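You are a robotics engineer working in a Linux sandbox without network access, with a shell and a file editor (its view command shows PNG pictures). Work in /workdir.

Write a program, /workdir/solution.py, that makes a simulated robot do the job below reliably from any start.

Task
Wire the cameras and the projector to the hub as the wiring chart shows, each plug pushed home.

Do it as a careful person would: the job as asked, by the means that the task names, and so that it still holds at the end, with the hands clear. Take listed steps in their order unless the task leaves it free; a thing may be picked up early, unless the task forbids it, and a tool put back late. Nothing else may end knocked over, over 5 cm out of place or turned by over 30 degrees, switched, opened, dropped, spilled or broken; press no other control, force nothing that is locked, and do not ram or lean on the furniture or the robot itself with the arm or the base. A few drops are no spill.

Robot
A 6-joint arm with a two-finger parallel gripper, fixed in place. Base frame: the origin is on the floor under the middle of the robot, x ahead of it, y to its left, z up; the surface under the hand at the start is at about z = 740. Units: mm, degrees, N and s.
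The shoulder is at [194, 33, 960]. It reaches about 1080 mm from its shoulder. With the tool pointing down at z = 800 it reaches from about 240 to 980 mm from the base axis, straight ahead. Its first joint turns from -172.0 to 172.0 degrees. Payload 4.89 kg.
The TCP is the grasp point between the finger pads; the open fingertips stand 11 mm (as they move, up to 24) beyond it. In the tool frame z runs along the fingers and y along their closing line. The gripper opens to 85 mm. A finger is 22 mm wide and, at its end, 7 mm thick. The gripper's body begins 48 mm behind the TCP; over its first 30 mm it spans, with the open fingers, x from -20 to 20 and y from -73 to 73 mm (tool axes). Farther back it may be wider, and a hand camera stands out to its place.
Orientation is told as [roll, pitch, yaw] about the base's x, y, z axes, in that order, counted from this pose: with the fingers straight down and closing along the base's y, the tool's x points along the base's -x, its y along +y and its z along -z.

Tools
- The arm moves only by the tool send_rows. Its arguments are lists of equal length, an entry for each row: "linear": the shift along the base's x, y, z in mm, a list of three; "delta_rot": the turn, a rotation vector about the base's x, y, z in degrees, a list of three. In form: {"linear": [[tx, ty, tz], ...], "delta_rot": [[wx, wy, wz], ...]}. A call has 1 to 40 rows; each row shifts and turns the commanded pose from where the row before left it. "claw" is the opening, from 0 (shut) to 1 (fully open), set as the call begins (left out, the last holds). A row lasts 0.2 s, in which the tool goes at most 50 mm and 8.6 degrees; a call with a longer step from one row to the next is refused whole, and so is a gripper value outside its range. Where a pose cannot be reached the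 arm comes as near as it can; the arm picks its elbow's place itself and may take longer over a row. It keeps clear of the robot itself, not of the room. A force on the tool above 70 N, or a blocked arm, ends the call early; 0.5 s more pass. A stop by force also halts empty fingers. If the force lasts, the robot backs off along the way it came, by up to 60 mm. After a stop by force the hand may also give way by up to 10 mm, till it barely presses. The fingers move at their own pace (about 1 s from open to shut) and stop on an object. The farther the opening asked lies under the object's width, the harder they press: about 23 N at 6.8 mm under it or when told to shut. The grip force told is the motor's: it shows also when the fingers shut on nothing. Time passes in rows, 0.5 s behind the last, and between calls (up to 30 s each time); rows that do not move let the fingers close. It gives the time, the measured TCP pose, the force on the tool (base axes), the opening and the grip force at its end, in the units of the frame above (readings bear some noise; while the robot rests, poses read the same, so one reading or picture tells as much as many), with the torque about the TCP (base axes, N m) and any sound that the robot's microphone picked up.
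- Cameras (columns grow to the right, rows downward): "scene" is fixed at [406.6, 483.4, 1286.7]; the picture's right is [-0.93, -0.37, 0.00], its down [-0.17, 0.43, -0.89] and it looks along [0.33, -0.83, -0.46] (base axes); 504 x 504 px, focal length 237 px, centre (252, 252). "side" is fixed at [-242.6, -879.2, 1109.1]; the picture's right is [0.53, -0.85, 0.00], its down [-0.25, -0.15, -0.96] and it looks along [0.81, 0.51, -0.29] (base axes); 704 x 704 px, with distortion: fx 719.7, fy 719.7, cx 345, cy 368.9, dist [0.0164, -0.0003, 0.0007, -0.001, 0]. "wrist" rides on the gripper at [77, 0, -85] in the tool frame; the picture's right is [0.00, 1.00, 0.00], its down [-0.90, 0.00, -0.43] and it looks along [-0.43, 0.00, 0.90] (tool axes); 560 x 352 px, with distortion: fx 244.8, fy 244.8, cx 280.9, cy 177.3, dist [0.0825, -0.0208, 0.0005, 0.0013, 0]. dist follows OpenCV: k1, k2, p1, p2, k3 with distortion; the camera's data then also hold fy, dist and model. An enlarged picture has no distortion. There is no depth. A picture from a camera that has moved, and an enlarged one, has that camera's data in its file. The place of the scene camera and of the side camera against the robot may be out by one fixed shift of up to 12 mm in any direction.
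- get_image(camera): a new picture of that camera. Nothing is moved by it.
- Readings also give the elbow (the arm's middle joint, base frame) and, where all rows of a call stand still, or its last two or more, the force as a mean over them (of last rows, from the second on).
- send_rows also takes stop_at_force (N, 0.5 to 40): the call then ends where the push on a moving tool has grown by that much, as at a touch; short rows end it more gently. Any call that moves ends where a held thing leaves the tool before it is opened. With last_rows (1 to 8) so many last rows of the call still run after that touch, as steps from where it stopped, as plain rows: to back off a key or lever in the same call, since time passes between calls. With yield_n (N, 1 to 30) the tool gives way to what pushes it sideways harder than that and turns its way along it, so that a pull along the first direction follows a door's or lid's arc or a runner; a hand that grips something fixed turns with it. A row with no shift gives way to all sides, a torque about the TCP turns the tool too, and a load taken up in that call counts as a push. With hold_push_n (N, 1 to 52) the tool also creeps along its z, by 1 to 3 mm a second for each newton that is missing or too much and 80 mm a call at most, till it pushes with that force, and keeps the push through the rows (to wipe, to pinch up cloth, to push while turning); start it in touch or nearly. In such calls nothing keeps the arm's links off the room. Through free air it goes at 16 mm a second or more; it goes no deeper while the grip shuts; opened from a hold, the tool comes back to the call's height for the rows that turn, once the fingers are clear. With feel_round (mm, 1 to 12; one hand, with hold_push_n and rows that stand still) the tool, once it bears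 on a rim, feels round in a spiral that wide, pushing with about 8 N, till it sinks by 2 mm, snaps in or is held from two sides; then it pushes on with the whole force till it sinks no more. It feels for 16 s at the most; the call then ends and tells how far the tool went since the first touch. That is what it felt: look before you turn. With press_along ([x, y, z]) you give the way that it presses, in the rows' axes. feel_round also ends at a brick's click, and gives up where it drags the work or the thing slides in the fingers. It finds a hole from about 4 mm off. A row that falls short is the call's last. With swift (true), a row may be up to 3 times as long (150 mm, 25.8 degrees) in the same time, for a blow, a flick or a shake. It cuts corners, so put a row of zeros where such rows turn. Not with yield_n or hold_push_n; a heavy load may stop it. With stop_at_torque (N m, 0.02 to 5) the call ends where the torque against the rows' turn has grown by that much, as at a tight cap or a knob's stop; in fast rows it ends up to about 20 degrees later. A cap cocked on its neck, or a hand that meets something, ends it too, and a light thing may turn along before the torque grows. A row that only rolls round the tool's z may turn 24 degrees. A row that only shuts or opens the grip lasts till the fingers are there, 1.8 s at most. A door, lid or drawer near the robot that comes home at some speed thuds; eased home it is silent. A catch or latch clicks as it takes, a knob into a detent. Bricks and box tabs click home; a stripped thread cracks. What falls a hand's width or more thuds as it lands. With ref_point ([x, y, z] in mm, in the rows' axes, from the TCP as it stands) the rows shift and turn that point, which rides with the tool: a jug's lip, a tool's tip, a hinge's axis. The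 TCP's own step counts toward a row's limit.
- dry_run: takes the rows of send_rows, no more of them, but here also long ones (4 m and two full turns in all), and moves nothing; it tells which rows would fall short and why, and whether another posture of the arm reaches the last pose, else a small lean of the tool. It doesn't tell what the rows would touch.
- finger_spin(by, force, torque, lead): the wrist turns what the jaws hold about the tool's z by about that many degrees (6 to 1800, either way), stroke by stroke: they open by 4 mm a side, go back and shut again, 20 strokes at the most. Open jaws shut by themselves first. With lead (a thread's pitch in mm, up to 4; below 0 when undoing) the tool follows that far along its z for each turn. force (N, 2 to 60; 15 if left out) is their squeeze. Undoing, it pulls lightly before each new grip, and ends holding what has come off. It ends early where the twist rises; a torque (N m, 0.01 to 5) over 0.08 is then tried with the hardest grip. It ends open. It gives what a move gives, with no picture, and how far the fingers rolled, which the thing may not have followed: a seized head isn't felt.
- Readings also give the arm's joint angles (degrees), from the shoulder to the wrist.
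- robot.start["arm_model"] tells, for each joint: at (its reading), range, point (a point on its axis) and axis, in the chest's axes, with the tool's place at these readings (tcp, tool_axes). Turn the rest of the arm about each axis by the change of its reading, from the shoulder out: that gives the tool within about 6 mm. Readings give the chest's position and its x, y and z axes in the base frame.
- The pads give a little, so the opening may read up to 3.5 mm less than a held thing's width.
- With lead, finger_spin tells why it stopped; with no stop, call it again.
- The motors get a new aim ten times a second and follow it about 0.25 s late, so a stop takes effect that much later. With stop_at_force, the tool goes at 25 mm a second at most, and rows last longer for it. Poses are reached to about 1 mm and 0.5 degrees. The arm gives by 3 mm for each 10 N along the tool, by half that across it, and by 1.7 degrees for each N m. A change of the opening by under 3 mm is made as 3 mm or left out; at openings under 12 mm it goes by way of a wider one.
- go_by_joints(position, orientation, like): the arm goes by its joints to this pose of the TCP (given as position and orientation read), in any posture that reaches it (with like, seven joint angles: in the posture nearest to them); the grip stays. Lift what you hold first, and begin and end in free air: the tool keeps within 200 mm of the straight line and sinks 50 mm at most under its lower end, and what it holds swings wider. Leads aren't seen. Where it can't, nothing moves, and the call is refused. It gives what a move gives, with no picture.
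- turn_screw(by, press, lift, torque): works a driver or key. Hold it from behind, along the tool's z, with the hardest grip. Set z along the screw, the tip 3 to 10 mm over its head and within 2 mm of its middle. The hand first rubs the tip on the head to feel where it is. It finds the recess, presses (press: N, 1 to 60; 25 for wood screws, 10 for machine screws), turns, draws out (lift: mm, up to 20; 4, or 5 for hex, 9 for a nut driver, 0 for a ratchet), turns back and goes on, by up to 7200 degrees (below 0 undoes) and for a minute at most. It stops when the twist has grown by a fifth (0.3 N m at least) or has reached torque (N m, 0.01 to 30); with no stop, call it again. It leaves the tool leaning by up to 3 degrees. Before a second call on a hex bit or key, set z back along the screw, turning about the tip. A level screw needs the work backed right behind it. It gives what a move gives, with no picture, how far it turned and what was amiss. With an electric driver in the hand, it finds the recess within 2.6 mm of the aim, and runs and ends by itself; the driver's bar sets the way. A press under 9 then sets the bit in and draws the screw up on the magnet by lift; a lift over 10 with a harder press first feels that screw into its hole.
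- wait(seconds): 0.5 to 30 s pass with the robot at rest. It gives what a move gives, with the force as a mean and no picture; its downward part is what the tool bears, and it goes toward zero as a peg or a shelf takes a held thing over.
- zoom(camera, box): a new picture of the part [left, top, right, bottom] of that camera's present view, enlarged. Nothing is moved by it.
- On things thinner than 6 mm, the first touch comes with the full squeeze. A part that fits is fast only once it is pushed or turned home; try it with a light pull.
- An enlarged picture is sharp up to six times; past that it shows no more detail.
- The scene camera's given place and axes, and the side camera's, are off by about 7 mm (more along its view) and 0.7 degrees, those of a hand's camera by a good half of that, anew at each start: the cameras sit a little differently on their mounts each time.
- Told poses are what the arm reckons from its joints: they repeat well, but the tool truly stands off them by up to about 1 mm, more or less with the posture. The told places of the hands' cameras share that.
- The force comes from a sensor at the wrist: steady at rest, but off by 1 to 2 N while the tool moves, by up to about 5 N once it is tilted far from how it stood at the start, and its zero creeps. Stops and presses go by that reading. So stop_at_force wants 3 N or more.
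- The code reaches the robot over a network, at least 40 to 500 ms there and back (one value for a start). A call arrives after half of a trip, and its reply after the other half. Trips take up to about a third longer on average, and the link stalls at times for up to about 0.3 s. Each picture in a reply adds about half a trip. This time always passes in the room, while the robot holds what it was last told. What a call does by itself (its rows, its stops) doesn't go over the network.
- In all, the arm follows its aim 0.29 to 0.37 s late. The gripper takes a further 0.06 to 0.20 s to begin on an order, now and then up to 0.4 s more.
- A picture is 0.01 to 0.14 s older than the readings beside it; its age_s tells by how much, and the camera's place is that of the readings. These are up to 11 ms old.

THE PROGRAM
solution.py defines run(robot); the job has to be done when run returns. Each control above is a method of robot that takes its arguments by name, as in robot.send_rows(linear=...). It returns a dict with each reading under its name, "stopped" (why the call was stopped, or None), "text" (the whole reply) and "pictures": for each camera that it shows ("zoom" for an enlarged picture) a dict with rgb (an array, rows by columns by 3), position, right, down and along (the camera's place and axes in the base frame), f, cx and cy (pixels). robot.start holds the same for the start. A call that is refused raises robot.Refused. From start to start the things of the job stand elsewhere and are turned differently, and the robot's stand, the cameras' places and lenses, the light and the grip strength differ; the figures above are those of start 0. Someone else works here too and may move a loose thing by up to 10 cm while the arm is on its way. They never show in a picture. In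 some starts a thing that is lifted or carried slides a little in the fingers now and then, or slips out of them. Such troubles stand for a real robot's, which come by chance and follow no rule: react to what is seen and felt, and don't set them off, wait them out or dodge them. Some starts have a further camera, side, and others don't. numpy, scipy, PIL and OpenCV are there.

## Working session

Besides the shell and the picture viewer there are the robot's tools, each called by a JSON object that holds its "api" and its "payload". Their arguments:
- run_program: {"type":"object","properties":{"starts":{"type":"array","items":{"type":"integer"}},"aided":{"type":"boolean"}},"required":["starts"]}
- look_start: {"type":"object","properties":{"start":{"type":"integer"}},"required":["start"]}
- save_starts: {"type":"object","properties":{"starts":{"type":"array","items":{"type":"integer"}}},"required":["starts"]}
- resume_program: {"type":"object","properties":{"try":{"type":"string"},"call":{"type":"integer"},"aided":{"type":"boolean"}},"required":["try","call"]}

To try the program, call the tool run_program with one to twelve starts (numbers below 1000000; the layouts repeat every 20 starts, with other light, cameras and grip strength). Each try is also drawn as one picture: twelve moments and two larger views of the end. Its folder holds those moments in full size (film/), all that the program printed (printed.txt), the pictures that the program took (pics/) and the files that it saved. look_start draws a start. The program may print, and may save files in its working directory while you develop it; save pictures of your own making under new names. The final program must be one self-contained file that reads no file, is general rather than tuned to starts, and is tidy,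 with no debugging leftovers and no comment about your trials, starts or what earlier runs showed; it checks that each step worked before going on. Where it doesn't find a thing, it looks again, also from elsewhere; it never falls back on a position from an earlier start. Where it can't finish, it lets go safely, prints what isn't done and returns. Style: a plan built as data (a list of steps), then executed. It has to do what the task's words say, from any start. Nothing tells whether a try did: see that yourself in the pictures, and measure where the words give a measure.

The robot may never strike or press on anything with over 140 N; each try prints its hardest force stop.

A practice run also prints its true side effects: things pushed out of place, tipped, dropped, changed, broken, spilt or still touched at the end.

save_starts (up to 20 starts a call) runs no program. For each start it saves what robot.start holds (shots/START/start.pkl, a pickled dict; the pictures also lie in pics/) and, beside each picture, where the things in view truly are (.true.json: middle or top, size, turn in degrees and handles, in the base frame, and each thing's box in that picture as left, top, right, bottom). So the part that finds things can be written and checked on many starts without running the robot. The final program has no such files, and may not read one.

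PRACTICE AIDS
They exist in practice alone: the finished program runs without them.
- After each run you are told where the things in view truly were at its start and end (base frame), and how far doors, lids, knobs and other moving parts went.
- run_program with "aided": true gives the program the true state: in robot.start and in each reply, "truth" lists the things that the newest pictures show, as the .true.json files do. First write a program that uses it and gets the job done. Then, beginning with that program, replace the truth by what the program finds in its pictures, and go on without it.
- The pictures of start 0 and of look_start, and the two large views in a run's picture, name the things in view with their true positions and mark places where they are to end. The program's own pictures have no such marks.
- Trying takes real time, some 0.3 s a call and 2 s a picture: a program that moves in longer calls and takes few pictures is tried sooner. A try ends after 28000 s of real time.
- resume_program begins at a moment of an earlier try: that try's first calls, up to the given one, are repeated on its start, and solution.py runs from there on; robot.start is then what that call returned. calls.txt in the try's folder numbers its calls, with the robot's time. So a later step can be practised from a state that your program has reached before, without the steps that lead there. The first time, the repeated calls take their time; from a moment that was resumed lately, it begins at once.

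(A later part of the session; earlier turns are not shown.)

```bash
cd /workdir && cat dev/parts/10_head.py dev/parts/20_arm.py dev/parts/30_rig.py
```

```text
"""Wire the scan rig: plug six leads into the cameras, the projector and the hub.

The hand camera finds the rig, calibrates itself on the sockets and finds the plugs.
A plan of steps is then built from the wiring chart and carried out.
Units are mm, degrees and N; places are in the base frame unless said otherwise.
"""
from collections import namedtuple
from dataclasses import dataclass, replace
from functools import lru_cache, partial
from operator import itemgetter

import cv2
import numpy as np
from scipy import ndimage
from scipy.optimize import least_squares
from scipy.spatial.transform import Rotation

# ---------------------------------------------------------------- the job

# The wiring chart: lead, device socket, hub socket.
CHART = [
    ("blue", "CAMERA A DATA", "HUB DATA A"),
    ("yellow", "CAMERA A SYNC", "HUB SYNC A"),
    ("white", "PROJECTOR VIDEO", "HUB VIDEO"),
    ("red", "PROJECTOR POWER", "HUB POWER"),
    ("green", "CAMERA B DATA", "HUB DATA B"),
    ("purple", "CAMERA B SYNC", "HUB SYNC B"),
]

# A kind of plug: its body's width and height, its metal tip's length, width and height.
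Kind = namedtuple("Kind", "width height tip tip_width tip_height")
DATA, VIDEO = Kind(17, 11, 8.5, 12, 4.5), Kind(20, 12, 8.5, 14, 4.5)
POWER, SYNC = Kind(12, 12, 9, 5.5, 5.5), Kind(11, 11, 14, 3.5, 3.5)
KIND = {"blue": DATA, "green": DATA, "white": VIDEO, "red": POWER, "yellow": SYNC, "purple": SYNC}
BODY, BEVEL, SLEEVE, CORD, CORD_WIDTH = 28.0, 2.4, 9.0, 380.0, 4.0

# The rig as it is built. Rig axes: x into the sockets, y along the rail to the left, z up.
SOCKET_Y = {
    "CAMERA B SYNC": -134, "CAMERA B DATA": -96,
    "HUB SYNC B": 0, "HUB DATA B": 38, "HUB POWER": 76,
    "HUB VIDEO": 114, "HUB SYNC A": 152, "HUB DATA A": 190,
    "PROJECTOR POWER": 288, "PROJECTOR VIDEO": 332,
    "CAMERA A SYNC": 426, "CAMERA A DATA": 464,
}
ENDS = {lead: (device, hub) for lead, device, hub in CHART}
SOCKET_LEAD = {name: lead for lead, ends in ENDS.items() for name in ends}
SOCKET_KIND = {name: KIND[lead] for name, lead in SOCKET_LEAD.items()}
# Housings: right end, left end, depth.
HOUSINGS = [(-153, -77, 56), (-30, 220, 66), (256, 364, 76), (407, 483, 56)]
SOCKET_HEIGHT, HOUSING_HEIGHT = 45.0, 78.0
RIG_MIDDLE = 165.0
TABLE_Z = 740.0

# ---------------------------------------------------------------- geometry

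UP = np.array([0.0, 0.0, 1.0])
TOOL_DOWN = np.diag([-1.0, 1.0, -1.0])


class Trouble(Exception):
    """A step did not work out."""


def wrap(angle):
    return (angle + 180.0) % 360.0 - 180.0


def heading(yaw):
    return np.array([np.cos(np.radians(yaw)), np.sin(np.radians(yaw)), 0.0])


def yaw_of(vector):
    return float(np.degrees(np.arctan2(vector[1], vector[0])))


def unit(vector):
    return vector / max(np.linalg.norm(vector), 1e-9)


def lattice(*spans):
    """All combinations of the values in the spans, as points."""
    return np.stack(np.meshgrid(*spans, indexing="ij"), -1).reshape(-1, len(spans))


def turned(roll, pitch, yaw):
    return Rotation.from_euler("xyz", [roll, pitch, yaw], degrees=True).as_matrix()


class View:
    """A picture with its camera. `mount` corrects the told camera: shift and turn in its own axes."""

    def __init__(self, picture, mount=None):
        self.picture = picture
        self.rgb = np.ascontiguousarray(picture["rgb"])
        self.size = np.array(self.rgb.shape[1::-1])
        self.focal = np.array([picture["f"], picture.get("fy", picture["f"])], float)
        self.centre = np.array([picture["cx"], picture["cy"]], float) - 0.5
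        self.dist = np.array(picture.get("dist", np.zeros(5)), float)
        self.origin = np.array(picture["position"], float)
        self.axes = np.array([picture["right"], picture["down"], picture["along"]], float)
        if mount is not None:
            self.origin = self.origin + mount[:3] @ self.axes
            self.axes = Rotation.from_rotvec(mount[3:], degrees=True).as_matrix() @ self.axes

    def project(self, points):
        """Pixels of points; what lies behind or far beside the camera lands outside the picture."""
        local = (np.asarray(points, float) - self.origin) @ self.axes.T
        depth = np.maximum(local[..., 2], 1e-3)
        x, y = local[..., 0] / depth, local[..., 1] / depth
        k1, k2, p1, p2, k3 = self.dist
        r2 = np.minimum(x * x + y * y, 3.0)
        gain = 1 + r2 * (k1 + r2 * (k2 + r2 * k3))
        x, y = np.clip(x, -9, 9), np.clip(y, -9, 9)
        u = x * gain + 2 * p1 * x * y + p2 * (r2 + 2 * x * x)
        v = y * gain + 2 * p2 * x * y + p1 * (r2 + 2 * y * y)
        return np.stack([u, v], -1) * self.focal + self.centre

    def rays(self, pixels):
        flat = ((np.asarray(pixels, float) - self.centre) / self.focal).reshape(-1, 1, 2)
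        flat = cv2.undistortPoints(flat, np.eye(3), self.dist).reshape(-1, 2)
        return np.c_[flat, np.ones(len(flat))] @ self.axes

    def on_plane(self, pixels, point, normal=UP):
        rays = self.rays(pixels)
        return self.origin + rays * ((point - self.origin) @ normal / (rays @ normal))[:, None]

    def sample(self, image, points, how=cv2.INTER_LINEAR):
        """The values of an image of this view at a grid of points; 0 outside the picture."""
        pixels = self.project(points).astype(np.float32)
        return cv2.remap(image, pixels[..., 0], pixels[..., 1], how)

    def free_of_hand(self):
        """1 where the open hand does not show in a picture of the hand camera, else 0."""
        u, v = np.meshgrid(*((np.arange(n) - c) / f for n, c, f in zip(self.size, self.centre, self.focal)))
        side = np.abs(u)
        finger = (v > 0.13) & (side > 0.33) & (v > 0.85 * (side - 0.45))
        return (~(finger | (v > 0.62))).astype(np.float32)


@dataclass
class Rig:
    """Where the rig stands: the hub's rightmost socket and the way into the sockets."""
    origin: np.ndarray
    yaw: float

    @property
    def axes(self):
        return turned(0, 0, self.yaw)

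    @property
    def table(self):
        return self.origin[2] - SOCKET_HEIGHT

    def to_base(self, points):
        return self.origin + np.asarray(points, float) @ self.axes.T

    def from_base(self, points):
        return (np.asarray(points, float) - self.origin) @ self.axes

    def above_table(self, x, y, height):
        return self.to_base([x, y, height - SOCKET_HEIGHT])

    def socket(self, name):
        return self.to_base([0, SOCKET_Y[name], 0])


# ---------------------------------------------------------------- the arm

# A pose of the tool. The yaw is not wrapped, so that it tells how far the wrist is wound.
# At no roll and pitch the fingers point down and the camera looks along the yaw.
Pose = namedtuple("Pose", "position yaw pitch roll", defaults=(0.0, 0.0))
NEUTRAL = Pose(np.zeros(3), 0.0)

# How far the arm stretches from shoulder to wrist, and where the wrist is from the TCP.
ARM_LENGTH, WRIST_BACK, WRIST_UP = 811.0, 100.0, 242.0
FINGER_REACH = 24.0
FULL_OPENING = 85.0
TRAVEL, CARRY, CREEP = 45.0, 20.0, 3.0  # mm in a row


def tool_axes(pose):
    return turned(pose.roll, pose.pitch, pose.yaw) @ TOOL_DOWN


class Arm:
    """Moves the tool to poses and takes pictures with the hand camera."""

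    def __init__(self, robot):
        self.robot = robot
        self.reply = robot.start
        self.mount = np.zeros(6)
        model = robot.start["arm_model"]
        chest = np.array(robot.start["chest position"], float)
        self.pivot = chest + model["point"][0]
        self.offset = float((np.array(model["tcp"]) - model["point"][0]) @ model["axis"][1])
        self.wrist_range = model["range"][-1]
        self.aim = self.pose

    @property
    def pose(self):
        """The measured pose."""
        roll, pitch, yaw = self.reply["orientation"]
        winding = self.reply["joint angles"][0] - self.reply["joint angles"][-1]
        return Pose(np.array(self.reply["position"], float), winding + wrap(yaw - winding), pitch, roll)

    @property
    def force(self):
        return np.array(self.reply["contact_force"], float)

    @property
    def opening(self):
        return self.reply["grip_width"]

    def wound(self, position, yaw):
        """The nearest yaw that the wrist can take at that place."""
        out = (position - self.pivot)[:2]
        shoulder = yaw_of(out) - np.degrees(np.arcsin(min(1.0, self.offset / np.linalg.norm(out))))
        low, high = self.wrist_range
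        return float(shoulder - np.clip(wrap(shoulder - yaw), low + 4, high - 4))

    def within_reach(self, pose):
        """The pose, drawn in as far as is needed for the arm to get there."""
        wrist = pose.position - WRIST_UP * tool_axes(pose)[:, 2] - self.pivot
        reach = np.hypot(np.sqrt(max(ARM_LENGTH ** 2 - wrist[2] ** 2, 0.0)) + WRIST_BACK, self.offset)
        excess = max(0.0, 1 - reach / np.linalg.norm(wrist[:2]))
        return pose._replace(position=pose.position - excess * wrist * [1, 1, 0])

    def move(self, *poses, step=TRAVEL, opening=None, guard=None):
        """Goes through the poses. Returns False if it was stopped, as by a push of `guard` N."""
        rows, last = [], self.aim
        for pose in poses:
            start, end = (np.r_[p.position, p.yaw, p.pitch, p.roll] for p in (last, pose))
            turn = np.abs(end - start)[3:].sum() / (8.0 if step >= TRAVEL else 5.0)
            count = int(np.ceil(max(np.linalg.norm((end - start)[:3]) / step, turn, 1)))
            rows += [Pose(row[:3], *row[3:]) for row in np.linspace(start, end, count + 1)[1:]]
            last = pose
        options = {}
        if opening is not None:
            options["claw"] = float(np.clip(opening / FULL_OPENING, 0, 1))
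        if guard is not None:
            options["stop_at_force"] = guard
        for first in range(0, len(rows), 40):
            chunk = [self.aim] + rows[first:first + 40]
            pairs = list(zip(chunk, chunk[1:]))
            turns = [Rotation.from_matrix(tool_axes(b) @ tool_axes(a).T) for a, b in pairs]
            self.reply = self.robot.send_rows(
                linear=[(b.position - a.position).tolist() for a, b in pairs],
                delta_rot=[turn.as_rotvec(degrees=True).tolist() for turn in turns], **options)
            goal, pose = chunk[-1], self.pose
            short = np.linalg.norm(pose.position - goal.position) > 16 or abs(pose.yaw - goal.yaw) > 4
            failed = short or self.reply["stopped"]
            # The robot counts the next rows from where it got to.
            self.aim = pose if failed or "out of reach" in self.reply["text"] else goal
            if failed:
                return False
        return True

    def go(self, *poses, **options):
        """A move that has to get there."""
        if not self.move(*poses, **options):
            raise Trouble(self.reply["stopped"] or "the arm fell short")

    def shifted(self, shift):
        return self.aim._replace(position=self.aim.position + shift)

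    def settle(self, pose, run_up):
        """Comes to a pose by a short run-up, and takes out what the arm misses it by when it comes that way."""
        aim = pose
        for _ in range(3):
            self.go(aim._replace(position=aim.position - run_up), aim, step=CREEP)
            self.rest()
            miss = pose.position - self.pose.position
            if np.linalg.norm(np.cross(miss, run_up)) < 0.35 * np.linalg.norm(run_up):
                break
            aim = aim._replace(position=aim.position + np.clip(miss, -2, 2))

    def rest(self):
        self.reply = self.robot.wait(seconds=0.5)

    def grip(self, opening):
        """Opens or shuts the fingers and waits for them."""
        self.move(self.aim, opening=opening)
        self.rest()

    def look(self, box=None):
        """A picture of the hand camera, or of a part of it. An overexposed one is taken again."""
        def glare(picture):
            return np.mean(picture["rgb"][..., 1] >= 253)

        pictures = []
        while len(pictures) < 5 and all(glare(picture) > 0.15 for picture in pictures):
            if box is None:
                pictures.append(self.robot.get_image(camera="wrist")["pictures"]["wrist"])
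            else:
                pictures.append(self.robot.zoom(camera="wrist", box=[round(edge) for edge in box])["pictures"]["zoom"])
        return View(min(pictures, key=glare), self.mount)

    def look_at(self, point, width):
        """An enlarged picture, `width` mm across, of a point in sight of the hand camera."""
        start = self.robot.start
        before, now = turned(*start["orientation"]) @ TOOL_DOWN, tool_axes(self.pose)
        camera = View(start["pictures"]["wrist"], self.mount)
        as_at_start = np.array(start["position"]) + before @ now.T @ (point - self.pose.position)
        depth = (as_at_start - camera.origin) @ camera.axes[2]
        half = np.clip(camera.focal[0] * width / depth, camera.size[0] / 6, camera.size[0]) / 2
        half = half * camera.size / camera.size[0]
        middle = np.clip(camera.project(as_at_start), half, camera.size - half)
        return self.look([*(middle - half), *(middle + half)])


# ---------------------------------------------------------------- seeing the rig

def housing_pattern(yaw, cell):
    """Masks of the housings' tops and of what should be light round them, about the rig's middle."""
    span = np.arange(-380, 381, cell)
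    local = np.stack([*np.meshgrid(span, span), np.zeros((len(span),) * 2)], -1) @ turned(0, 0, yaw)
    x, y = local[..., 0], local[..., 1] + RIG_MIDDLE
    right, left = HOUSINGS[0][0], HOUSINGS[-1][1]
    tops = np.zeros(x.shape, bool)
    for low, high, depth in HOUSINGS:
        tops |= (y > low) & (y < high) & (x > 0) & (x < depth)
    gaps = ~tops & (x > 0) & (x < 56) & (y > right - 40) & (y < left + 40)
    around = ~tops & ~gaps & (x > -90) & (x < 100) & (y > right - 40) & (y < left + 40)
    return [mask.astype(np.float32) / mask.sum() for mask in (tops, gaps, around)]


def spot_rig(views, cell=6):
    """The best match of the row of dark housings in these (view, usable pixels), and its score."""
    span = np.arange(-1200, 1201, cell)
    x, y = np.meshgrid(span, span)
    plane = np.stack([x, y, np.full(x.shape, TABLE_Z + HOUSING_HEIGHT)], -1)
    dark, seen = np.zeros(x.shape, np.float32), np.zeros(x.shape, np.float32)
    for view, usable in views:
        value = cv2.medianBlur(view.rgb.max(2), 3).astype(np.float32)
        level = value / np.percentile(value, 75)
        darkness = np.clip((0.72 - level) / 0.15, 0, 1) * np.clip((level - 0.08) / 0.06, 0, 1)
        dark += view.sample(darkness.astype(np.float32) * usable, plane)
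        seen += view.sample(usable, plane)
    evidence = ((2 * dark - seen) / np.maximum(seen, 1)).astype(np.float32)
    within_reach = (np.hypot(x, y) > 400) & (np.hypot(x, y) < 1050)
    best = (-np.inf, None)
    for yaw in np.arange(-180, 180, 2.0):
        tops, gaps, around = housing_pattern(yaw, cell)
        score = cv2.filter2D(evidence, -1, tops - 0.35 * gaps - 0.65 * around, borderType=cv2.BORDER_CONSTANT) / 2
        facing = x * heading(yaw)[0] + y * heading(yaw)[1] > 0.8 * np.hypot(x, y)
        score[~(within_reach & facing)] = -1
        index = np.unravel_index(score.argmax(), score.shape)
        if score[index] > best[0]:
            middle = np.array([x[index], y[index], TABLE_Z + SOCKET_HEIGHT])
            best = (float(score[index]), Rig(middle - RIG_MIDDLE * heading(yaw + 90), float(yaw)))
    return best[1], best[0]


def draw_outline(canvas, kind, middle, cell):
    """Draws the light line that runs round a socket."""
    y, z = np.meshgrid(*((np.arange(n) - m) * cell for n, m in zip(canvas.shape[::-1], middle)))
    half_y, half_z = kind.tip_width / 2 + 1.05, kind.tip_height / 2 + 1.05
    if half_y == half_z:
        distance = np.hypot(y, z) - half_y
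    else:
        distance = np.maximum(np.abs(y) - half_y, np.abs(z) - half_z)
    canvas += np.exp(-0.5 * (distance / max(0.45, cell)) ** 2)


def face_lines(view, rig, y_span, z_span, cell):
    """The thin light lines on a patch of the rig's face, seen squarely."""
    y, z = np.meshgrid(np.arange(y_span[0], y_span[1] + cell / 2, cell),
                       np.arange(z_span[0], z_span[1] + cell / 2, cell))
    grey = view.sample(view.rgb.min(2), rig.to_base(np.stack([0 * y, y, z], -1)))
    size = 2 * int(1.3 / cell) + 1
    return cv2.morphologyEx(grey, cv2.MORPH_TOPHAT, np.ones((size, size), np.uint8)).astype(np.float32)


def lock_on_hub(view, rig, cell=0.6):
    """Matches the hub's row of sockets near a rough place of the rig. Returns the rig and the score."""
    names = [name for name in SOCKET_Y if name.startswith("HUB")]
    middle = np.mean([SOCKET_Y[name] for name in names])
    pattern = np.zeros((2 * int(8 / cell) + 1, 2 * int(110 / cell) + 1), np.float32)
    pattern_middle = (np.array(pattern.shape[::-1]) - 1) / 2
    for name in names:
        draw_outline(pattern, SOCKET_KIND[name], pattern_middle + [(SOCKET_Y[name] - middle) / cell, 0], cell)
    best = (-np.inf, None)
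    for turn in np.arange(-7, 7.1, 1.0):
        for depth in np.arange(-36, 81, 4.0):
            yaw = rig.yaw + turn
            trial = Rig(rig.to_base([depth, middle, 0]) - middle * heading(yaw + 90), yaw)
            lines = face_lines(view, trial, (middle - 170, middle + 170), (-22, 22), cell)
            _, score, _, corner = cv2.minMaxLoc(cv2.matchTemplate(lines, pattern, cv2.TM_CCOEFF_NORMED))
            if score > best[0]:
                y, z = (corner + pattern_middle) * cell - [170, 22]
                best = (score, Rig(trial.to_base([0, y, z]), yaw))
    return best[1], best[0]


def find_socket(view, rig, name, reach, cell=0.2):
    """The middle of a socket's outline on the rig's face, sought within `reach` mm, or None."""
    kind = SOCKET_KIND[name]
    half = np.round((np.array([kind.tip_width, kind.tip_height]) / 2 + 2.6) / cell).astype(int)
    pattern = np.zeros(2 * half[::-1] + 1, np.float32)
    draw_outline(pattern, kind, half, cell)
    wide, high = half * cell + reach
    lines = face_lines(view, rig, (SOCKET_Y[name] - wide, SOCKET_Y[name] + wide), (-high, high), cell)
    match = cv2.matchTemplate(lines, pattern, cv2.TM_CCOEFF_NORMED)
    _, score, _, (column, row) = cv2.minMaxLoc(match)
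    if score < 0.7 or not (0 < column < match.shape[1] - 1 and 0 < row < match.shape[0] - 1):
        return None
    peak = np.array([column, row], float)
    for axis, (a, b, c) in enumerate((match[row, column - 1:column + 2], match[row - 1:row + 2, column])):
        peak[axis] += 0.5 * (a - c) / min(a - 2 * b + c, -1e-6)
    y, z = peak * cell - reach
    return rig.to_base([0, SOCKET_Y[name] + y, z])


def fit_rig(pictures, rig, mount, reach):
    """Fits the rig's place and the camera's mount to the sockets in the pictures.

    Returns both, and the names of the sockets that were seen where the fit has them.
    """
    seen = []
    for picture in pictures:
        view = View(picture, mount)
        for name in SOCKET_Y:
            place = find_socket(view, rig, name, reach)
            if place is not None:
                seen.append((picture, name, view.project(place)))
    if len(seen) < 3:
        raise Trouble("the sockets are not in sight")

    def misses(values):
        trial = Rig(values[:3], values[3])
        views = {id(picture): View(picture, values[4:]) for picture in pictures}
        found = []
        for picture, name, pixel in seen:
            view, place = views[id(picture)], trial.socket(name)
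            found.append((view.project(place) - pixel) * np.linalg.norm(place - view.origin) / view.focal)
        return np.array(found)

    def cost(values):
        doubts = np.r_[values[4:7] / 6.0, values[7:] / 0.5, (values[2] - TABLE_Z - SOCKET_HEIGHT) / 10.0]
        return np.r_[misses(values).ravel() / 0.2, doubts]

    values = least_squares(cost, np.r_[rig.origin, rig.yaw, mount], loss="soft_l1", f_scale=2.0).x
    fitting = np.linalg.norm(misses(values), axis=1) < 1.2
    return Rig(values[:3], float(values[3])), values[4:], [name for (_, name, _), ok in zip(seen, fitting) if ok]
```

```bash
cd /workdir && cat dev/parts/40_leads.py dev/parts/50_hand.py
```

```text
# ---------------------------------------------------------------- seeing the leads

UNSEEN, TABLE, OTHER = 0, 1, 2
LABEL = {lead: index + 3 for index, lead in enumerate(KIND)}
# Hues of the leads once the table's colour is divided out.
HUES = {"red": (-25, 17), "yellow": (20, 65), "green": (95, 165), "blue": (205, 250), "purple": (260, 320)}
# Directions round the four rounded corners of a plug's body.
RIM = np.array([heading(corner + turn)[:2] for corner in (0, 90, 180, 270) for turn in (0, 30, 60, 90)])


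def table_colour(view):
    """The colour of the table in a picture that shows mostly table."""
    pixels = view.rgb[::4, ::4].reshape(-1, 3).astype(np.float32) + 1
    blueness = pixels[:, 2] / pixels[:, 0]
    likely = (blueness > 1.03) & (blueness < 1.7) & (pixels[:, 1] > 0.6 * np.percentile(pixels[:, 1], 90))
    return np.median(pixels[likely] if likely.mean() > 0.05 else pixels, axis=0)


def label_pixels(view, table):
    """Tells for each pixel whether it shows the table, whose colour is given, one of the leads or something else."""
    colour = cv2.GaussianBlur(view.rgb.astype(np.float32), (0, 0), 0.8) / table.astype(np.float32)
    hue, saturation, value = cv2.split(cv2.cvtColor(colour, cv2.COLOR_RGB2HSV))
    chroma = saturation * value
    labels = np.full(hue.shape, OTHER, np.uint8)
    labels[(value > 0.42) & ((saturation < 0.1) | ((chroma < 0.2) & (np.abs(hue - 205) < 40)))] = TABLE
    for lead, (low, high) in HUES.items():
        least = 0.38 if lead in ("red", "yellow") else 0.22
        labels[((hue - low) % 360 < high - low) & (saturation > least) & (chroma > 0.2)] = LABEL[lead]
    warm = np.isin(labels, [LABEL["red"], LABEL["yellow"]]).astype(np.uint8)
    beside_warm = cv2.dilate(warm, square(5)) > 0
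    pale = (hue > 5) & (hue < 60) & (saturation > 0.09) & (saturation <= 0.38) & (value > 0.6)
    labels[pale & ~beside_warm] = LABEL["white"]
    return labels


@dataclass
class Plug:
    """A plug's pose: the middle of its body's front, and its turn. Its x axis points along the tip."""
    lead: str
    front: np.ndarray
    yaw: float
    pitch: float = 0.0
    roll: float = 0.0

    @property
    def kind(self):
        return KIND[self.lead]

    @property
    def axes(self):
        return turned(self.roll, self.pitch, self.yaw)

    @property
    def middle(self):
        return self.to_base([-BODY / 2, 0, 0])

    @property
    def is_flat(self):
        """Whether it has a flat tip. The others are round, and may lie and go in at any roll."""
        return self.kind.width > self.kind.height

    @property
    def on_edge(self):
        return self.is_flat and abs(wrap(2 * self.roll)) > 90

    @property
    def tilt(self):
        """How far a flat plug is rolled from lying on one of its four sides."""
        return wrap(4 * self.roll) / 4 if self.is_flat else 0.0

    def to_base(self, points):
        return self.front + np.asarray(points, float) @ self.axes.T

    def nudged(self, change):
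        """Shifted (forward, left, up) and turned (yaw, pitch, roll) about its middle."""
        moved = replace(self, yaw=self.yaw + change[3], pitch=self.pitch + change[4], roll=self.roll + change[5])
        middle = self.middle + turned(0, 0, self.yaw) @ change[:3]
        return replace(moved, front=middle + moved.axes[:, 0] * BODY / 2)

    def carried(self, before, after):
        """Where it is when the tool that holds it goes from one pose to another."""
        turn = tool_axes(after) @ tool_axes(before).T
        roll, pitch, yaw = Rotation.from_matrix(turn @ self.axes).as_euler("xyz", degrees=True)
        return Plug(self.lead, after.position + turn @ (self.front - before.position), yaw, pitch, roll)


def pose_for(held, goal, yaw):
    """The tool's pose, with a yaw near the one given, that brings a plug held as at NEUTRAL to a goal."""
    turn = goal.axes @ held.axes.T
    roll, pitch, tool_yaw = Rotation.from_matrix(turn).as_euler("xyz", degrees=True)
    return Pose(goal.front - turn @ held.front, yaw + wrap(tool_yaw - yaw), pitch, roll)


def plug_section(kind, x, inset):
    """Points round a plug's body at a place along it, in the plug's axes."""
    corner = np.repeat([[1, 1], [-1, 1], [-1, -1], [1, -1]], 4, axis=0)
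    half = np.array([kind.width, kind.height]) / 2 - inset
    return np.c_[np.full(16, x), corner * (half - 2.2) + 2.2 * RIM]


def plug_solids(kind):
    """Corner points of a plug's body and of the sleeve behind it, in the plug's axes."""
    body = [plug_section(kind, x, inset) for x, inset in ((0, 0.7), (-0.7, 0), (BEVEL - BODY, 0), (-BODY, 1.8))]
    sleeve = [np.c_[np.full(16, x), radius * RIM] for x, radius in ((-BODY, 4.0), (-BODY - SLEEVE, 2.8))]
    return np.vstack(body), np.vstack(sleeve)


def hull_of(view, points):
    return cv2.convexHull(view.project(points).astype(np.float32))


def shares(length):
    """Shares of an edge of that length, a little under 1 mm apart."""
    count = int(np.ceil(length / 0.9))
    return (np.arange(count) + 0.5) / max(count, 1)


def plug_outline(view, plug):
    """Points of the plug (in its axes) that lie on its outline in the view, and their outward normals."""
    solids = plug_solids(plug.kind)
    hulls = [hull_of(view, plug.to_base(solid)) for solid in solids]
    points, normals = [], []
    for solid, other in zip(solids, hulls[::-1]):
        pixels = view.project(plug.to_base(solid))
        order = cv2.convexHull(pixels.astype(np.float32), returnPoints=False).ravel()
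        for a, b in zip(order, np.roll(order, -1)):
            along = pixels[b] - pixels[a]
            normal = np.array([along[1], -along[0]]) / max(np.linalg.norm(along), 1e-6)
            normal *= np.sign(normal @ (pixels[a] - pixels.mean(0)))
            for share in shares(np.linalg.norm(solid[b] - solid[a])):
                point, pixel = solid[a] + share * (solid[b] - solid[a]), pixels[a] + share * along
                covered = cv2.pointPolygonTest(other, tuple(pixel + 2 * normal), False) >= 0
                if point[0] > 0.3 - BODY - SLEEVE and not covered:
                    points.append(point)
                    normals.append(normal)
    return np.array(points), np.array(normals)


def plug_ends(view, plug):
    """The part of a plug's outline that the fingers leave in sight."""
    points, normals = plug_outline(view, plug)
    ends = (points[:, 0] > -0.8) | (points[:, 0] < BEVEL + 0.1 - BODY)
    return points[ends], normals[ends]


def plug_crease(view, plug):
    """Points on the crease between a plug's top and the bevel at its rear, and normals toward its front."""
    ring = plug_section(plug.kind, BEVEL - BODY, 0)
    points, normals = [], []
    for start, side in zip(ring, np.roll(ring, -1, axis=0) - ring):
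        if (plug.axes @ np.cross(unit(side), [1, 0, 0]))[2] > 0.5:
            here, along, ahead = view.project(plug.to_base([start, start + side, start + [1, 0, 0]]))
            along, ahead = unit(along - here), ahead - here
            for share in shares(np.linalg.norm(side)):
                points.append(start + share * side)
                normals.append(unit(ahead - along * (ahead @ along)))
    return np.array(points), np.array(normals)


# What a plug is fitted to: a view, an image of it, and a function that gives edges across which the image falls.
Cue = namedtuple("Cue", "view image edges")


def label_cue(view, labels, lead):
    """The outline against where the lead's colour shows."""
    return Cue(view, labels == LABEL[lead], plug_outline)


def colour_cue(view, lead, edges):
    """Edges against how vividly the lead's colour shows, so that it stands out from its own dim reflection."""
    vivid = view.rgb[..., 0] if lead == "white" else np.ptp(view.rgb, axis=2)
    return Cue(view, np.log(vivid + 25.0) / np.log(4), edges)


def shade_cue(view):
    """The crease against brightness: in the hand the bevel is lit and the top shaded. This shows the pitch."""
    return Cue(view, np.log(view.rgb.mean(2) + 10.0) / np.log(1.5), plug_crease)


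def fit_plug(cues, guess, doubt):
    """Fits a plug's edges to the cues. `doubt` tells how far the guess may be out, in the terms of Plug.nudged.

    Returns the plug and the share of its edges that was found.
    """
    images = [cv2.GaussianBlur(cue.image.astype(np.float32), (0, 0), 1.2) for cue in cues]
    values, share = np.zeros(7), 0.0
    for reach in (5.0, 3.0, 1.8, 1.2, 1.2):
        plug, matches, total = guess.nudged(values), [], 0
        for (view, _, edges_of), image in zip(cues, images):
            points, normals = edges_of(view, plug)
            scale = view.focal[0] / ((plug.middle - view.origin) @ view.axes[2])
            steps = np.arange(-reach, reach + 0.01, 0.05)
            pixels = view.project(plug.to_base(points))
            lines = (pixels[:, None] + scale * steps[:, None] * normals[:, None]).astype(np.float32)
            level = cv2.remap(image, lines[..., 0], lines[..., 1], cv2.INTER_LINEAR, borderMode=cv2.BORDER_REPLICATE)
            falls, steps = level[:, :-10] - level[:, 10:], steps[5:-5]
            best = (falls * (1 - 0.5 * np.abs(steps) / reach)).argmax(1)
            found = falls[np.arange(len(best)), best] > 0.12
            edges = pixels + scale * steps[best][:, None] * normals
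            matches.append((view, points[found], normals[found], edges[found], scale))
            total += len(points)

        def misses(trial):
            moved = guess.nudged(trial)
            return np.concatenate([((view.project(moved.to_base(points)) - edges) * normals).sum(1) / scale + trial[6]
                                   for view, points, normals, edges, scale in matches])

        def cost(trial):
            miss = misses(trial) / (0.25 * reach)
            return np.r_[0.5 * np.sign(miss) * np.sqrt(np.log1p(miss ** 2)), trial / np.r_[doubt, 0.2]]

        values = least_squares(cost, values, diff_step=None, max_nfev=12, x_scale=np.r_[doubt, 0.2]).x
        share = float((np.abs(misses(values)) < 0.5).sum() / max(total, 1))
    return guess.nudged(values), share


def square(size):
    return np.ones((size, size), np.uint8)


class TableMap:
    """Labels of the table top seen from above, at 1 mm a cell, in the rig's axes."""

    CORNER, SHAPE, HEIGHT = np.array([-400.0, -330.0]), (400, 1020), 5.0

    def __init__(self, rig, sights):
        self.rig = rig
        self.places = self.place_of(np.stack(np.indices(self.SHAPE), -1))
        self.labels = np.full(self.SHAPE, UNSEEN, np.uint8)
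        nearest = np.full(self.SHAPE, np.inf)
        for view, labels in sights:
            seen = view.sample(labels, self.places, cv2.INTER_NEAREST)
            distance = np.where(seen != UNSEEN, np.linalg.norm(self.places - view.origin, axis=-1), np.inf)
            self.labels = np.where(distance < nearest, seen, self.labels)
            nearest = np.minimum(distance, nearest)

    def place_of(self, cells):
        flat = self.CORNER + cells
        return self.rig.to_base(np.concatenate([flat, np.full_like(flat[..., :1], self.HEIGHT - SOCKET_HEIGHT)], -1))

    def values_at(self, image, points):
        """The values of an image of this map under the points; beyond the map, those at its rim."""
        cells = np.round(self.rig.from_base(points)[..., :2] - self.CORNER).astype(int)
        cells = np.clip(cells, 0, np.array(self.SHAPE) - 1)
        return image[cells[..., 0], cells[..., 1]]

    def backdrop(self):
        """The labels of what only looks like a lead: the pale floor, and a strip of tape across the table."""
        bare = self.labels == TABLE
        front, right = (int(np.argmax(count > 0.5 * count.max())) + 3 for count in (bare.sum(1), bare.sum(0)))
        backdrop = np.full(self.SHAPE, LABEL["white"], np.uint8)
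        backdrop[front:, right:] = UNSEEN
        broad = cv2.morphologyEx(self.mask("yellow"), cv2.MORPH_OPEN, square(7))
        backdrop[front:, ndimage.maximum_filter1d(broad.sum(0), 9) > 150] = LABEL["yellow"]
        return backdrop

    def mask(self, lead):
        return cv2.morphologyEx((self.labels == LABEL[lead]).astype(np.uint8), cv2.MORPH_CLOSE, square(3))

    def room(self, lead):
        """For each cell, how far it is to the nearest thing other than this lead, or to the work area's rim."""
        own = cv2.dilate(self.mask(lead), square(7)) > 0
        things = cv2.morphologyEx((self.labels != TABLE).astype(np.uint8), cv2.MORPH_OPEN, square(3)) > 0
        x, y = np.moveaxis(self.rig.from_base(self.places)[..., :2], -1, 0)
        free = (own | ~things) & (x < -50) & (y < HOUSINGS[-1][1] + 95)
        return ndimage.distance_transform_edt(np.pad(free, 1))[1:-1, 1:-1]

    def cord(self, lead):
        """Points along the middle of a lead's cord, a few mm apart, and the way it runs at each."""
        mask = self.mask(lead)
        depth = cv2.GaussianBlur(cv2.distanceTransform(mask, cv2.DIST_L2, 5), (0, 0), 1.0)
        ridge = (depth > 0.8) & (depth > ndimage.maximum_filter(depth, 3) - 0.25)
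        cells = np.argwhere(ridge & (ndimage.maximum_filter(depth, 7) < 3.4))
        cells = cells[np.unique(cells // 4, axis=0, return_index=True)[1]]
        down, across = np.gradient(cv2.GaussianBlur(mask.astype(np.float32), (0, 0), 1.5))
        double = cv2.GaussianBlur(np.dstack([across ** 2 - down ** 2, -2 * down * across]), (0, 0), 4.0)[tuple(cells.T)]
        return self.place_of(cells), self.rig.yaw + np.degrees(np.arctan2(double[:, 1], double[:, 0])) / 2

    def plugs(self, lead):
        """What looks like a loose plug of a lead, the best match first."""
        mask = self.mask(lead)
        blobs, _ = ndimage.label(cv2.distanceTransform(mask, cv2.DIST_L2, 5) > 3.8)
        padded = np.pad(mask.astype(np.float32), 45)
        found = []
        for rows, columns in ndimage.find_objects(blobs):
            window = padded[rows.start:rows.stop + 90, columns.start:columns.stop + 90]
            for roll, yaw, pattern in plug_patterns(KIND[lead]):
                match = cv2.matchTemplate(window, pattern, cv2.TM_CCORR)
                for cell in np.argwhere((match > 0.6) & (match == ndimage.maximum_filter(match, 15))):
                    found.append((float(match[tuple(cell)]), cell + [rows.start - 5, columns.start - 5], roll, yaw))
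        plugs = []
        for _, cell, roll, yaw in sorted(found, key=lambda entry: -entry[0]):
            middle = self.place_of(cell)
            apart = [np.abs((middle - plug.to_base([-18, 0, 0])) @ plug.axes)[:2] for plug in plugs]
            if all(along > 28 or aside > 9 for along, aside in apart):
                plugs.append(lying_plug(self.rig, lead, middle, self.rig.yaw + yaw, roll))
        return plugs


def follow(points, yaws, start, way):
    """Follows a cord from a start, straight on at crossings. Yields (length gone, point, way on)."""
    length = 0.0
    while len(points) and length < CORD:
        steps = (points - start)[:, :2]
        distance = np.linalg.norm(steps, axis=1)
        turn = np.abs(wrap(np.degrees(np.arctan2(steps[:, 1], steps[:, 0])) - way))
        slant = wrap(2 * (yaws - way)) / 2
        cost = np.where((distance > 6) & (distance < 40) & (turn < 55), distance + 0.4 * (turn + np.abs(slant)), np.inf)
        best = cost.argmin()
        if cost[best] > 60:
            return
        length, start, way = length + distance[best], points[best], way + slant[best]
        yield length, start, way


def lying_plug(rig, lead, middle, yaw, roll=0.0):
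    height = KIND[lead].width if roll else KIND[lead].height
    return Plug(lead, np.r_[middle[:2], rig.table + height / 2] + heading(yaw) * BODY / 2, yaw, 0.0, roll)


@lru_cache(maxsize=None)
def plug_patterns(kind):
    """Weights that add up to 1 over the mask of a plug lying flat or on its edge, for each way it may point."""
    x, y = np.meshgrid(np.arange(-40, 41), np.arange(-40, 41), indexing="ij")
    patterns = []
    for roll, width in {0.0: kind.width, 90.0: kind.height}.items():
        if roll and kind.width == kind.height:
            continue
        for yaw in np.arange(0, 360, 6.0):
            along = x * heading(yaw)[0] + y * heading(yaw)[1]
            aside = np.abs(y * heading(yaw)[0] - x * heading(yaw)[1])
            body = (np.abs(along) < BODY / 2) & (aside < width / 2)
            tail = (along <= -BODY / 2) & (along > -BODY / 2 - 20) & (aside < 2.2)
            flanks = (np.abs(along) < BODY / 2) & (aside > width / 2 + 1.5) & (aside < width / 2 + 5)
            neck = (along < -BODY / 2 - 2) & (along > -BODY / 2 - 12) & (aside > 5) & (aside < width / 2 + 3)
            ahead = (along > BODY / 2 + 2) & (along < BODY / 2 + 18) & (aside < width / 2)
            if kind == VIDEO:
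                ahead &= (along > BODY / 2 + kind.tip + 2) | (aside > kind.tip_width / 2 + 1.5)
            parts = ((body, 0.75), (tail, 0.25), (flanks, -0.4), (neck, -0.3), (ahead, -0.3))
            patterns.append((roll, yaw, sum(w * m / m.sum() for m, w in parts).astype(np.float32)))
    return patterns



# ---------------------------------------------------------------- room for the hand

# A way to take hold: the tool's pose, the opening on the way down, the width of what is taken.
Grasp = namedtuple("Grasp", "pose opening width")

PAD_HALF, PAD_THICK = 11.0, 7.0
CHART_X = 85.0


def hand_points(pose, opening):
    """Points over the outside of the hand and its camera."""
    half = opening / 2
    z, thick, wide = np.array([
        (-160, 45, 45), (-102, 37, 50), (-83, 18, 67), (-50, 18, 65), (-22, 14, half + 30), (-9, PAD_HALF, half + 24),
        (16, PAD_HALF, half + 14), (20, PAD_HALF, half + PAD_THICK), (FINGER_REACH, PAD_HALF, half + PAD_THICK)]).T
    points = lattice([-1, 0, 1], np.linspace(-1, 1, 7), np.arange(-160, FINGER_REACH + 1, 4))
    points[:, 0] *= np.interp(points[:, 2], z, thick)
    points[:, 1] *= np.interp(points[:, 2], z, wide)
    fittings = lattice([-53, 66, 82, 98], [-17, 0, 17], [-120, -100, -83])
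    return pose.position + np.vstack([points, fittings]) @ tool_axes(pose).T


def clearance(rig, pose, opening, filled=()):
    """How far the hand stays from the rig, from the chart behind it and from plugs in sockets."""
    boxes = [([0, right, 0], [depth, left, HOUSING_HEIGHT + 4]) for right, left, depth in HOUSINGS]
    boxes.append(([-7, HOUSINGS[0][0] - 30, 0], [CHART_X, HOUSINGS[-1][1] + 30, 13]))
    boxes.append(([CHART_X, HOUSINGS[0][0], 0], [300, HOUSINGS[-1][1], 300]))
    boxes += [([-BODY - SLEEVE, SOCKET_Y[name] - 10, SOCKET_HEIGHT - 6], [0, SOCKET_Y[name] + 10, SOCKET_HEIGHT + 6])
              for name in filled]
    points = rig.from_base(hand_points(pose, opening)) + SOCKET_HEIGHT * UP
    return min(np.linalg.norm(points - np.clip(points, low, high), axis=1).min() for low, high in boxes)


def lowered(rig, pose, opening, height):
    """The pose drawn back along the fingers until they stay at least that high over the table."""
    along = tool_axes(pose)[:, 2]
    lack = max(0.0, rig.table + height - hand_points(pose, opening)[:, 2].min())
    return pose._replace(position=pose.position + along * lack / along[2])


def crowding(sights, grasp):
    """The share of the fingers' way down that every sight shows taken up by one and the same lead."""
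    aside = np.arange(grasp.width / 2 + 1.5, grasp.opening / 2 + PAD_THICK + 0.6, 1.0)
    points = lattice(np.arange(-PAD_HALF, PAD_HALF + 1), np.r_[-aside, aside], FINGER_REACH - np.arange(1, 45, 1.5))
    points = grasp.pose.position + points @ tool_axes(grasp.pose).T
    seen = np.array([view.sample(labels, points[:, None], cv2.INTER_NEAREST) for view, labels in sights])
    return float(((seen[0] > OTHER) & (seen == seen[0]).all(0)).mean())


def plug_grasps(rig, plug, yaw):
    """Yields ways to take a plug by its sides, the best first."""
    pose = Pose(None, yaw, float(np.clip(plug.pitch, -25, 25)), float(np.clip(plug.tilt, -25, 25)))
    width, depth = plug.kind[:2][::-1 if plug.on_edge else 1]
    askew = np.radians(abs(plug.tilt - pose.roll))
    width = width * np.cos(askew) + depth * np.sin(askew)
    for height, back, play in lattice([0.7, 4.8 if plug.is_flat else 3.0], [17.5, 20.5, 24], [10, 5]):
        position = plug.to_base([-back, 0, 0]) - tool_axes(pose)[:, 2] * (FINGER_REACH - depth / 2)
        yield Grasp(lowered(rig, pose._replace(position=position), width + play, height), width + play, width)


def cord_grasp(rig, point, yaw):
    return Grasp(Pose(np.r_[point[:2], rig.table + FINGER_REACH], yaw), 14.0, CORD_WIDTH)


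def under_fingers(table, lead, grasp):
    """How wide the map shows this lead's cord between the fingers, and the share of their place that other leads take."""
    half = grasp.opening / 2 + PAD_THICK + 1
    local = lattice(np.arange(-PAD_HALF - 1, PAD_HALF + 2), np.arange(-half, half + 1), [0])
    labels = table.values_at(table.labels, grasp.pose.position + local @ tool_axes(grasp.pose).T)
    wanted = (labels == LABEL[lead]) & (np.abs(local[:, 1]) < grasp.opening / 2 - 1)
    return wanted.sum() / (2 * PAD_HALF + 3), float(((labels > OTHER) & ~wanted).mean())


def cord_crowding(table, lead, grasp):
    width, share = under_fingers(table, lead, grasp)
    return share if 2.0 < width < 7.6 else 1.0


def raised_to_cord(table, lead, grasp, camera):
    """The grasp at the cord's height, which shows in how wide the cord looks from a camera straight above it."""
    height = (camera[2] - table.rig.table) * (1 - CORD_WIDTH / under_fingers(table, lead, grasp)[0])
    lift = height - 25.0 if height > 35.0 else 0.0
    return grasp._replace(pose=grasp.pose._replace(position=grasp.pose.position + lift * UP))
```

```bash
cd /workdir && cat dev/parts/60_survey.py dev/parts/65_eyes.py dev/parts/80_plan.py
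```

```text
# ---------------------------------------------------------------- finding the rig

SAFE_Z = TABLE_Z + 190.0
LOOKOUT_Z = TABLE_Z + 330.0

# Views of the sockets: along the rail, then the tool's distance, side step and height, its turn, pitch and roll.
SOCKET_VIEWS = [
    (95, 70, 0, 110, 0, -35, 0),
    (95, 45, 25, 100, -30, -30, 0),
    (95, 45, -25, 100, 30, -30, 0),
    (95, 70, 0, 80, 0, -5, 0),
    (95, 50, 0, 110, 0, -25, 20),
    (95, 50, 0, 110, 0, -25, -20),
    (-70, 60, 0, 135, 0, -30, 0),
    (240, 60, 0, 135, 0, -30, 0),
    (390, 60, 0, 145, 0, -30, 0),
]


def lookout(arm, position, yaw):
    """Looks down from high over a place; returns the view with its usable pixels."""
    position = np.r_[position[:2], LOOKOUT_Z]
    arm.go(arm.shifted(UP * max(0.0, LOOKOUT_Z - arm.aim.position[2])),
           *arc(arm, Pose(position, arm.wound(position, yaw))), opening=FULL_OPENING)
    view = arm.look()
    return view, view.free_of_hand()


def arc(arm, goal):
    """Poses that lead to the goal round the robot's foot instead of over it."""
    start, end = ((pose.position - arm.pivot)[:2] for pose in (arm.aim, goal))
    count = int(abs(yaw_of(end) - yaw_of(start)) // 25) + 1
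    poses = []
    for share in np.arange(1, count) / count:
        radius = np.interp(share, [0, 1], [np.linalg.norm(start), np.linalg.norm(end)])
        way = heading(np.interp(share, [0, 1], [yaw_of(start), yaw_of(end)]))
        position = np.r_[(arm.pivot + radius * way)[:2], goal.position[2]]
        poses.append(Pose(position, np.interp(share, [0, 1], [arm.aim.yaw, goal.yaw])))
    return poses + [goal]


def view_sockets(arm, rig, along, back, aside, height, turn, pitch, roll):
    position = rig.above_table(-back, along + aside, height)
    arm.go(Pose(position, arm.wound(position, rig.yaw + turn), pitch, roll))
    arm.grip(FULL_OPENING)
    return arm.look_at(rig.to_base([0, along, 0]), 200.0).picture


def rig_guesses(arm):
    """Yields rough places of the rig: from the fixed camera first, then from looks all round."""
    scene = View(arm.robot.start["pictures"]["scene"])
    yield spot_rig([(scene, np.ones(scene.rgb.shape[:2], np.float32))])[0]
    ahead = yaw_of(arm.aim.position - arm.pivot)
    for turn in (0, 40, -40, 80, -80):
        way = float(np.clip(ahead + turn, -130, 130))
        rig, score = spot_rig([lookout(arm, arm.pivot + 520 * heading(way), way)])
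        if score > 0.35:
            yield rig


def locate_rig(arm):
    """Finds the rig, and calibrates the hand camera on its sockets."""
    for guess in rig_guesses(arm):
        looks = [lookout(arm, guess.to_base([-110, RIG_MIDDLE + side, 0]), guess.yaw) for side in (130, -130)]
        rig, score = spot_rig(looks)
        if score < 0.35:
            continue
        position = rig.above_table(-90, 95, 140)
        arm.go(Pose(np.r_[position[:2], LOOKOUT_Z], arm.wound(position, rig.yaw)))
        arm.go(Pose(position, arm.aim.yaw, -32))
        view = arm.look_at(rig.to_base([20, 95, 0]), 360.0)
        rig, score = lock_on_hub(view, rig)
        if score < 0.4:
            continue
        pictures = [view_sockets(arm, rig, *where) for where in SOCKET_VIEWS]
        try:
            for count, reach in ((3, 9.0), (len(pictures), 7.0), (len(pictures), 2.0)):
                rig, arm.mount, seen = fit_rig(pictures[:count], rig, arm.mount, reach)
        except Trouble:
            seen = []
        if len(seen) >= 16 and len(set(seen)) >= 9:
            arm.go(Pose(np.r_[arm.aim.position[:2], SAFE_Z], arm.aim.yaw))
            return rig
        arm.mount = np.zeros(6)
    raise Trouble("the rig was not found")



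# ---------------------------------------------------------------- looking at the work

OVERVIEW_BOX = [120, 5, 440, 206]
OVERVIEW_YS = (-50, 190, 430)
FLY_HEIGHT = 150.0


class Scout:
    """Takes the hand camera about the rig, and tells where the leads are."""

    def __init__(self, arm, rig):
        self.arm, self.rig = arm, rig
        self.filled = {}  # for each socket with a plug in it, that plug's roll
        self.table = None
        self.table_colour = None
        self.backdrop = None

    def seated(self, name, out=0.0):
        """The plug of a socket, standing out of it by so much."""
        front = self.rig.to_base([-out, SOCKET_Y[name], 0])
        return Plug(SOCKET_LEAD[name], front, self.rig.yaw, 0.0, self.filled.get(name, 0.0))

    def fly(self, pose, opening):
        """Takes the empty hand up, across and down to a pose."""
        arm, level = self.arm, self.rig.table + FLY_HEIGHT
        start = arm.shifted(UP * max(0.0, level - arm.aim.position[2]))
        end = pose._replace(position=pose.position + UP * max(0.0, level - pose.position[2]))
        arm.go(*map(arm.within_reach, (start, end, pose)), opening=opening)
        arm.rest()

    def sight(self, view):
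        """The view with the labels of its pixels, in which only loose things count as leads."""
        labels = label_pixels(view, table_colour(view))
        if self.backdrop is not None:
            pixels = np.argwhere(np.isin(labels, [LABEL["white"], LABEL["yellow"]]))
            if len(pixels):
                behind = self.table.values_at(self.backdrop, view.on_plane(pixels[:, ::-1], self.rig.table * UP))
                labels[tuple(pixels[labels[tuple(pixels.T)] == behind].T)] = OTHER
        for name in self.filled:
            corners = self.seated(name).to_base(lattice([-BODY - 3, 3], [-13, 13], [-7, 7]))
            cv2.fillConvexPoly(labels, hull_of(view, corners).astype(np.int32), OTHER)
        return view, labels

    def survey(self, aside=0.0):
        """Maps the table in front of the rig; `aside` shifts the points of view along the rail."""
        arm, views = self.arm, []
        here = self.rig.from_base(arm.aim.position)[1]
        for y in OVERVIEW_YS[::1 if here < OVERVIEW_YS[1] else -1]:
            position = self.rig.above_table(-120, y + aside, 330)
            self.fly(Pose(position, arm.wound(position, self.rig.yaw), 8.0), FULL_OPENING)
            views.append(arm.look(OVERVIEW_BOX))
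        self.table_colour = np.median([table_colour(view) for view in views], axis=0)
        if self.backdrop is None:
            self.table = TableMap(self.rig, [self.sight(view) for view in views])
            self.backdrop = self.table.backdrop()
        self.table = TableMap(self.rig, [self.sight(view) for view in views])

    def from_above(self, point, yaw):
        """A sight from straight over a point of the table."""
        position = np.r_[(point + 70 * heading(yaw))[:2], self.rig.table + 140]
        self.fly(Pose(position, yaw), 32.0)
        return self.sight(self.arm.look_at(point, 150.0))

    def inspect(self, rough):
        """Looks at a loose plug from above and from behind. Returns it, or None, and both sights."""
        arm, rig = self.arm, self.rig
        yaw = arm.wound(rough.middle, rough.yaw)
        sights = [self.from_above(rough.middle, yaw)]
        near = TableMap(rig, sights).plugs(rough.lead)
        if not near:
            return None, sights
        rough = min(near, key=lambda plug: np.linalg.norm(plug.middle - rough.middle))
        hover = Pose(rough.middle - 10 * heading(yaw) + 105 * UP, yaw)
        while clearance(rig, hover, 32.0) < 8 and hover.position[2] < arm.aim.position[2]:
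            hover = hover._replace(position=hover.position + 5 * UP)
        arm.go(hover._replace(position=np.r_[hover.position[:2], arm.aim.position[2]]), hover)
        arm.rest()
        sights.append(self.sight(arm.look_at(rough.middle, 120.0)))
        cues = [label_cue(view, labels, rough.lead) for view, labels in sights]
        toward_camera = sights[0][0].origin - rough.middle
        plug, share = None, 0.55
        for rise, roll in lattice([0, 7, 15, 25, 36], [0, 90, 35, -35]):
            guess = replace(rough, front=rough.front + toward_camera * rise / toward_camera[2], roll=rough.roll + roll)
            plug, share = max((plug, share), fit_plug(cues, guess, [5, 5, 4, 10, 8, 12]), key=itemgetter(1))
            if share > 0.9:
                break
        return plug and self.settled(plug), sights

    def settled(self, plug):
        """The plug, set exactly on the table if it lies there as nearly as can be told."""
        lying = lying_plug(self.rig, plug.lead, plug.middle, plug.yaw, 90.0 * plug.on_edge)
        if abs(plug.pitch) < 3.5 and abs(plug.tilt) < 6 and plug.middle[2] < lying.middle[2] + 1.6:
            plug = replace(lying, roll=lying.roll if plug.is_flat else plug.roll)
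        return plug if plug.is_flat else replace(plug, roll=wrap(4 * plug.roll) / 4)

    def in_hand(self, held):
        """Looks at the held plug. Returns it as it now sits in the fingers, and the view."""
        pose = self.arm.pose
        expected = held.carried(NEUTRAL, pose)
        view = self.arm.look_at(expected.to_base([-5, 0, 0]), 96.0)
        cues = [colour_cue(view, held.lead, plug_ends), shade_cue(view)]
        doubt = [2.0, 0.4, 0.7, 1.0, 6.0, 1.0 if held.is_flat else 4.0]
        plug, share = fit_plug(cues, expected, doubt)
        tipped, tipped_share = fit_plug(cues, expected.nudged([0, 0, 0, 0, -14, 0]), doubt)
        if tipped_share > share + 0.04:
            plug, share = tipped, tipped_share
        if share < 0.7 or np.linalg.norm(plug.front - expected.front) > 4 or abs(plug.pitch - expected.pitch) > 10:
            raise Trouble("the plug has slid in the fingers")
        return plug.carried(pose, NEUTRAL), view

    def gap(self, name):
        """How far the plug stands out of its socket, or None if it is not there."""
        arm, rig = self.arm, self.rig
        for back, aside, height in ((20, 0, 125), (0, 20, 135), (35, -20, 135)):
            position = rig.above_table(-back, SOCKET_Y[name] + aside, height)
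            self.fly(Pose(position, arm.wound(position, rig.yaw)), 60.0)
            view = arm.look_at(self.seated(name).middle, 80.0)
            labels = label_pixels(view, self.table_colour)
            cue = colour_cue(view, SOCKET_LEAD[name], plug_outline)
            for out in (1.5, 6.0, 11.0):
                guess = self.seated(name, out)
                plug, share = fit_plug([cue], guess, [4, 1, 0.1, 2, 1, 1 if guess.is_flat else 15])
                top = plug.to_base(lattice(np.linspace(-22, -6, 9), [-3, 0, 3], [plug.kind.height / 2]))[:, None]
                if share > 0.7 and np.mean(view.sample(labels, top, cv2.INTER_NEAREST) == LABEL[plug.lead]) > 0.5:
                    return -rig.from_base(plug.front)[0]
        return None


# ---------------------------------------------------------------- the plan

Step = namedtuple("Step", "action sockets", defaults=((),))


def build_plan():
    """The steps of the job.

    A lead that is plugged in at both ends lies in a loop over the table in front of its sockets, so the leads
    under that loop have to be gone before. Yellow and green each lie under the other's loop: yellow is first
    taken away by its hub end, and finished once green is done.
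    """
    camera_end, hub_end = ENDS["yellow"]
    order = [ENDS["red"], ENDS["white"], (hub_end,), ENDS["purple"], ENDS["green"], (camera_end,), ENDS["blue"]]
    return [Step(Bench.find_rig),
            *(Step(Bench.connect, sockets) for sockets in order),
            Step(Bench.confirm, tuple(reversed(SOCKET_Y))),
            Step(Bench.withdraw)]


def run(robot):
    bench = Bench(robot)
    for step in build_plan():
        bench.attempt(step.action, bench, *step.sockets)
        if bench.rig is None:
            break
    if bench.unconfirmed:
        print("Not done: no plug was seen to be home in " + ", ".join(bench.unconfirmed))
    else:
        print("Done: all twelve plugs are home.")
```

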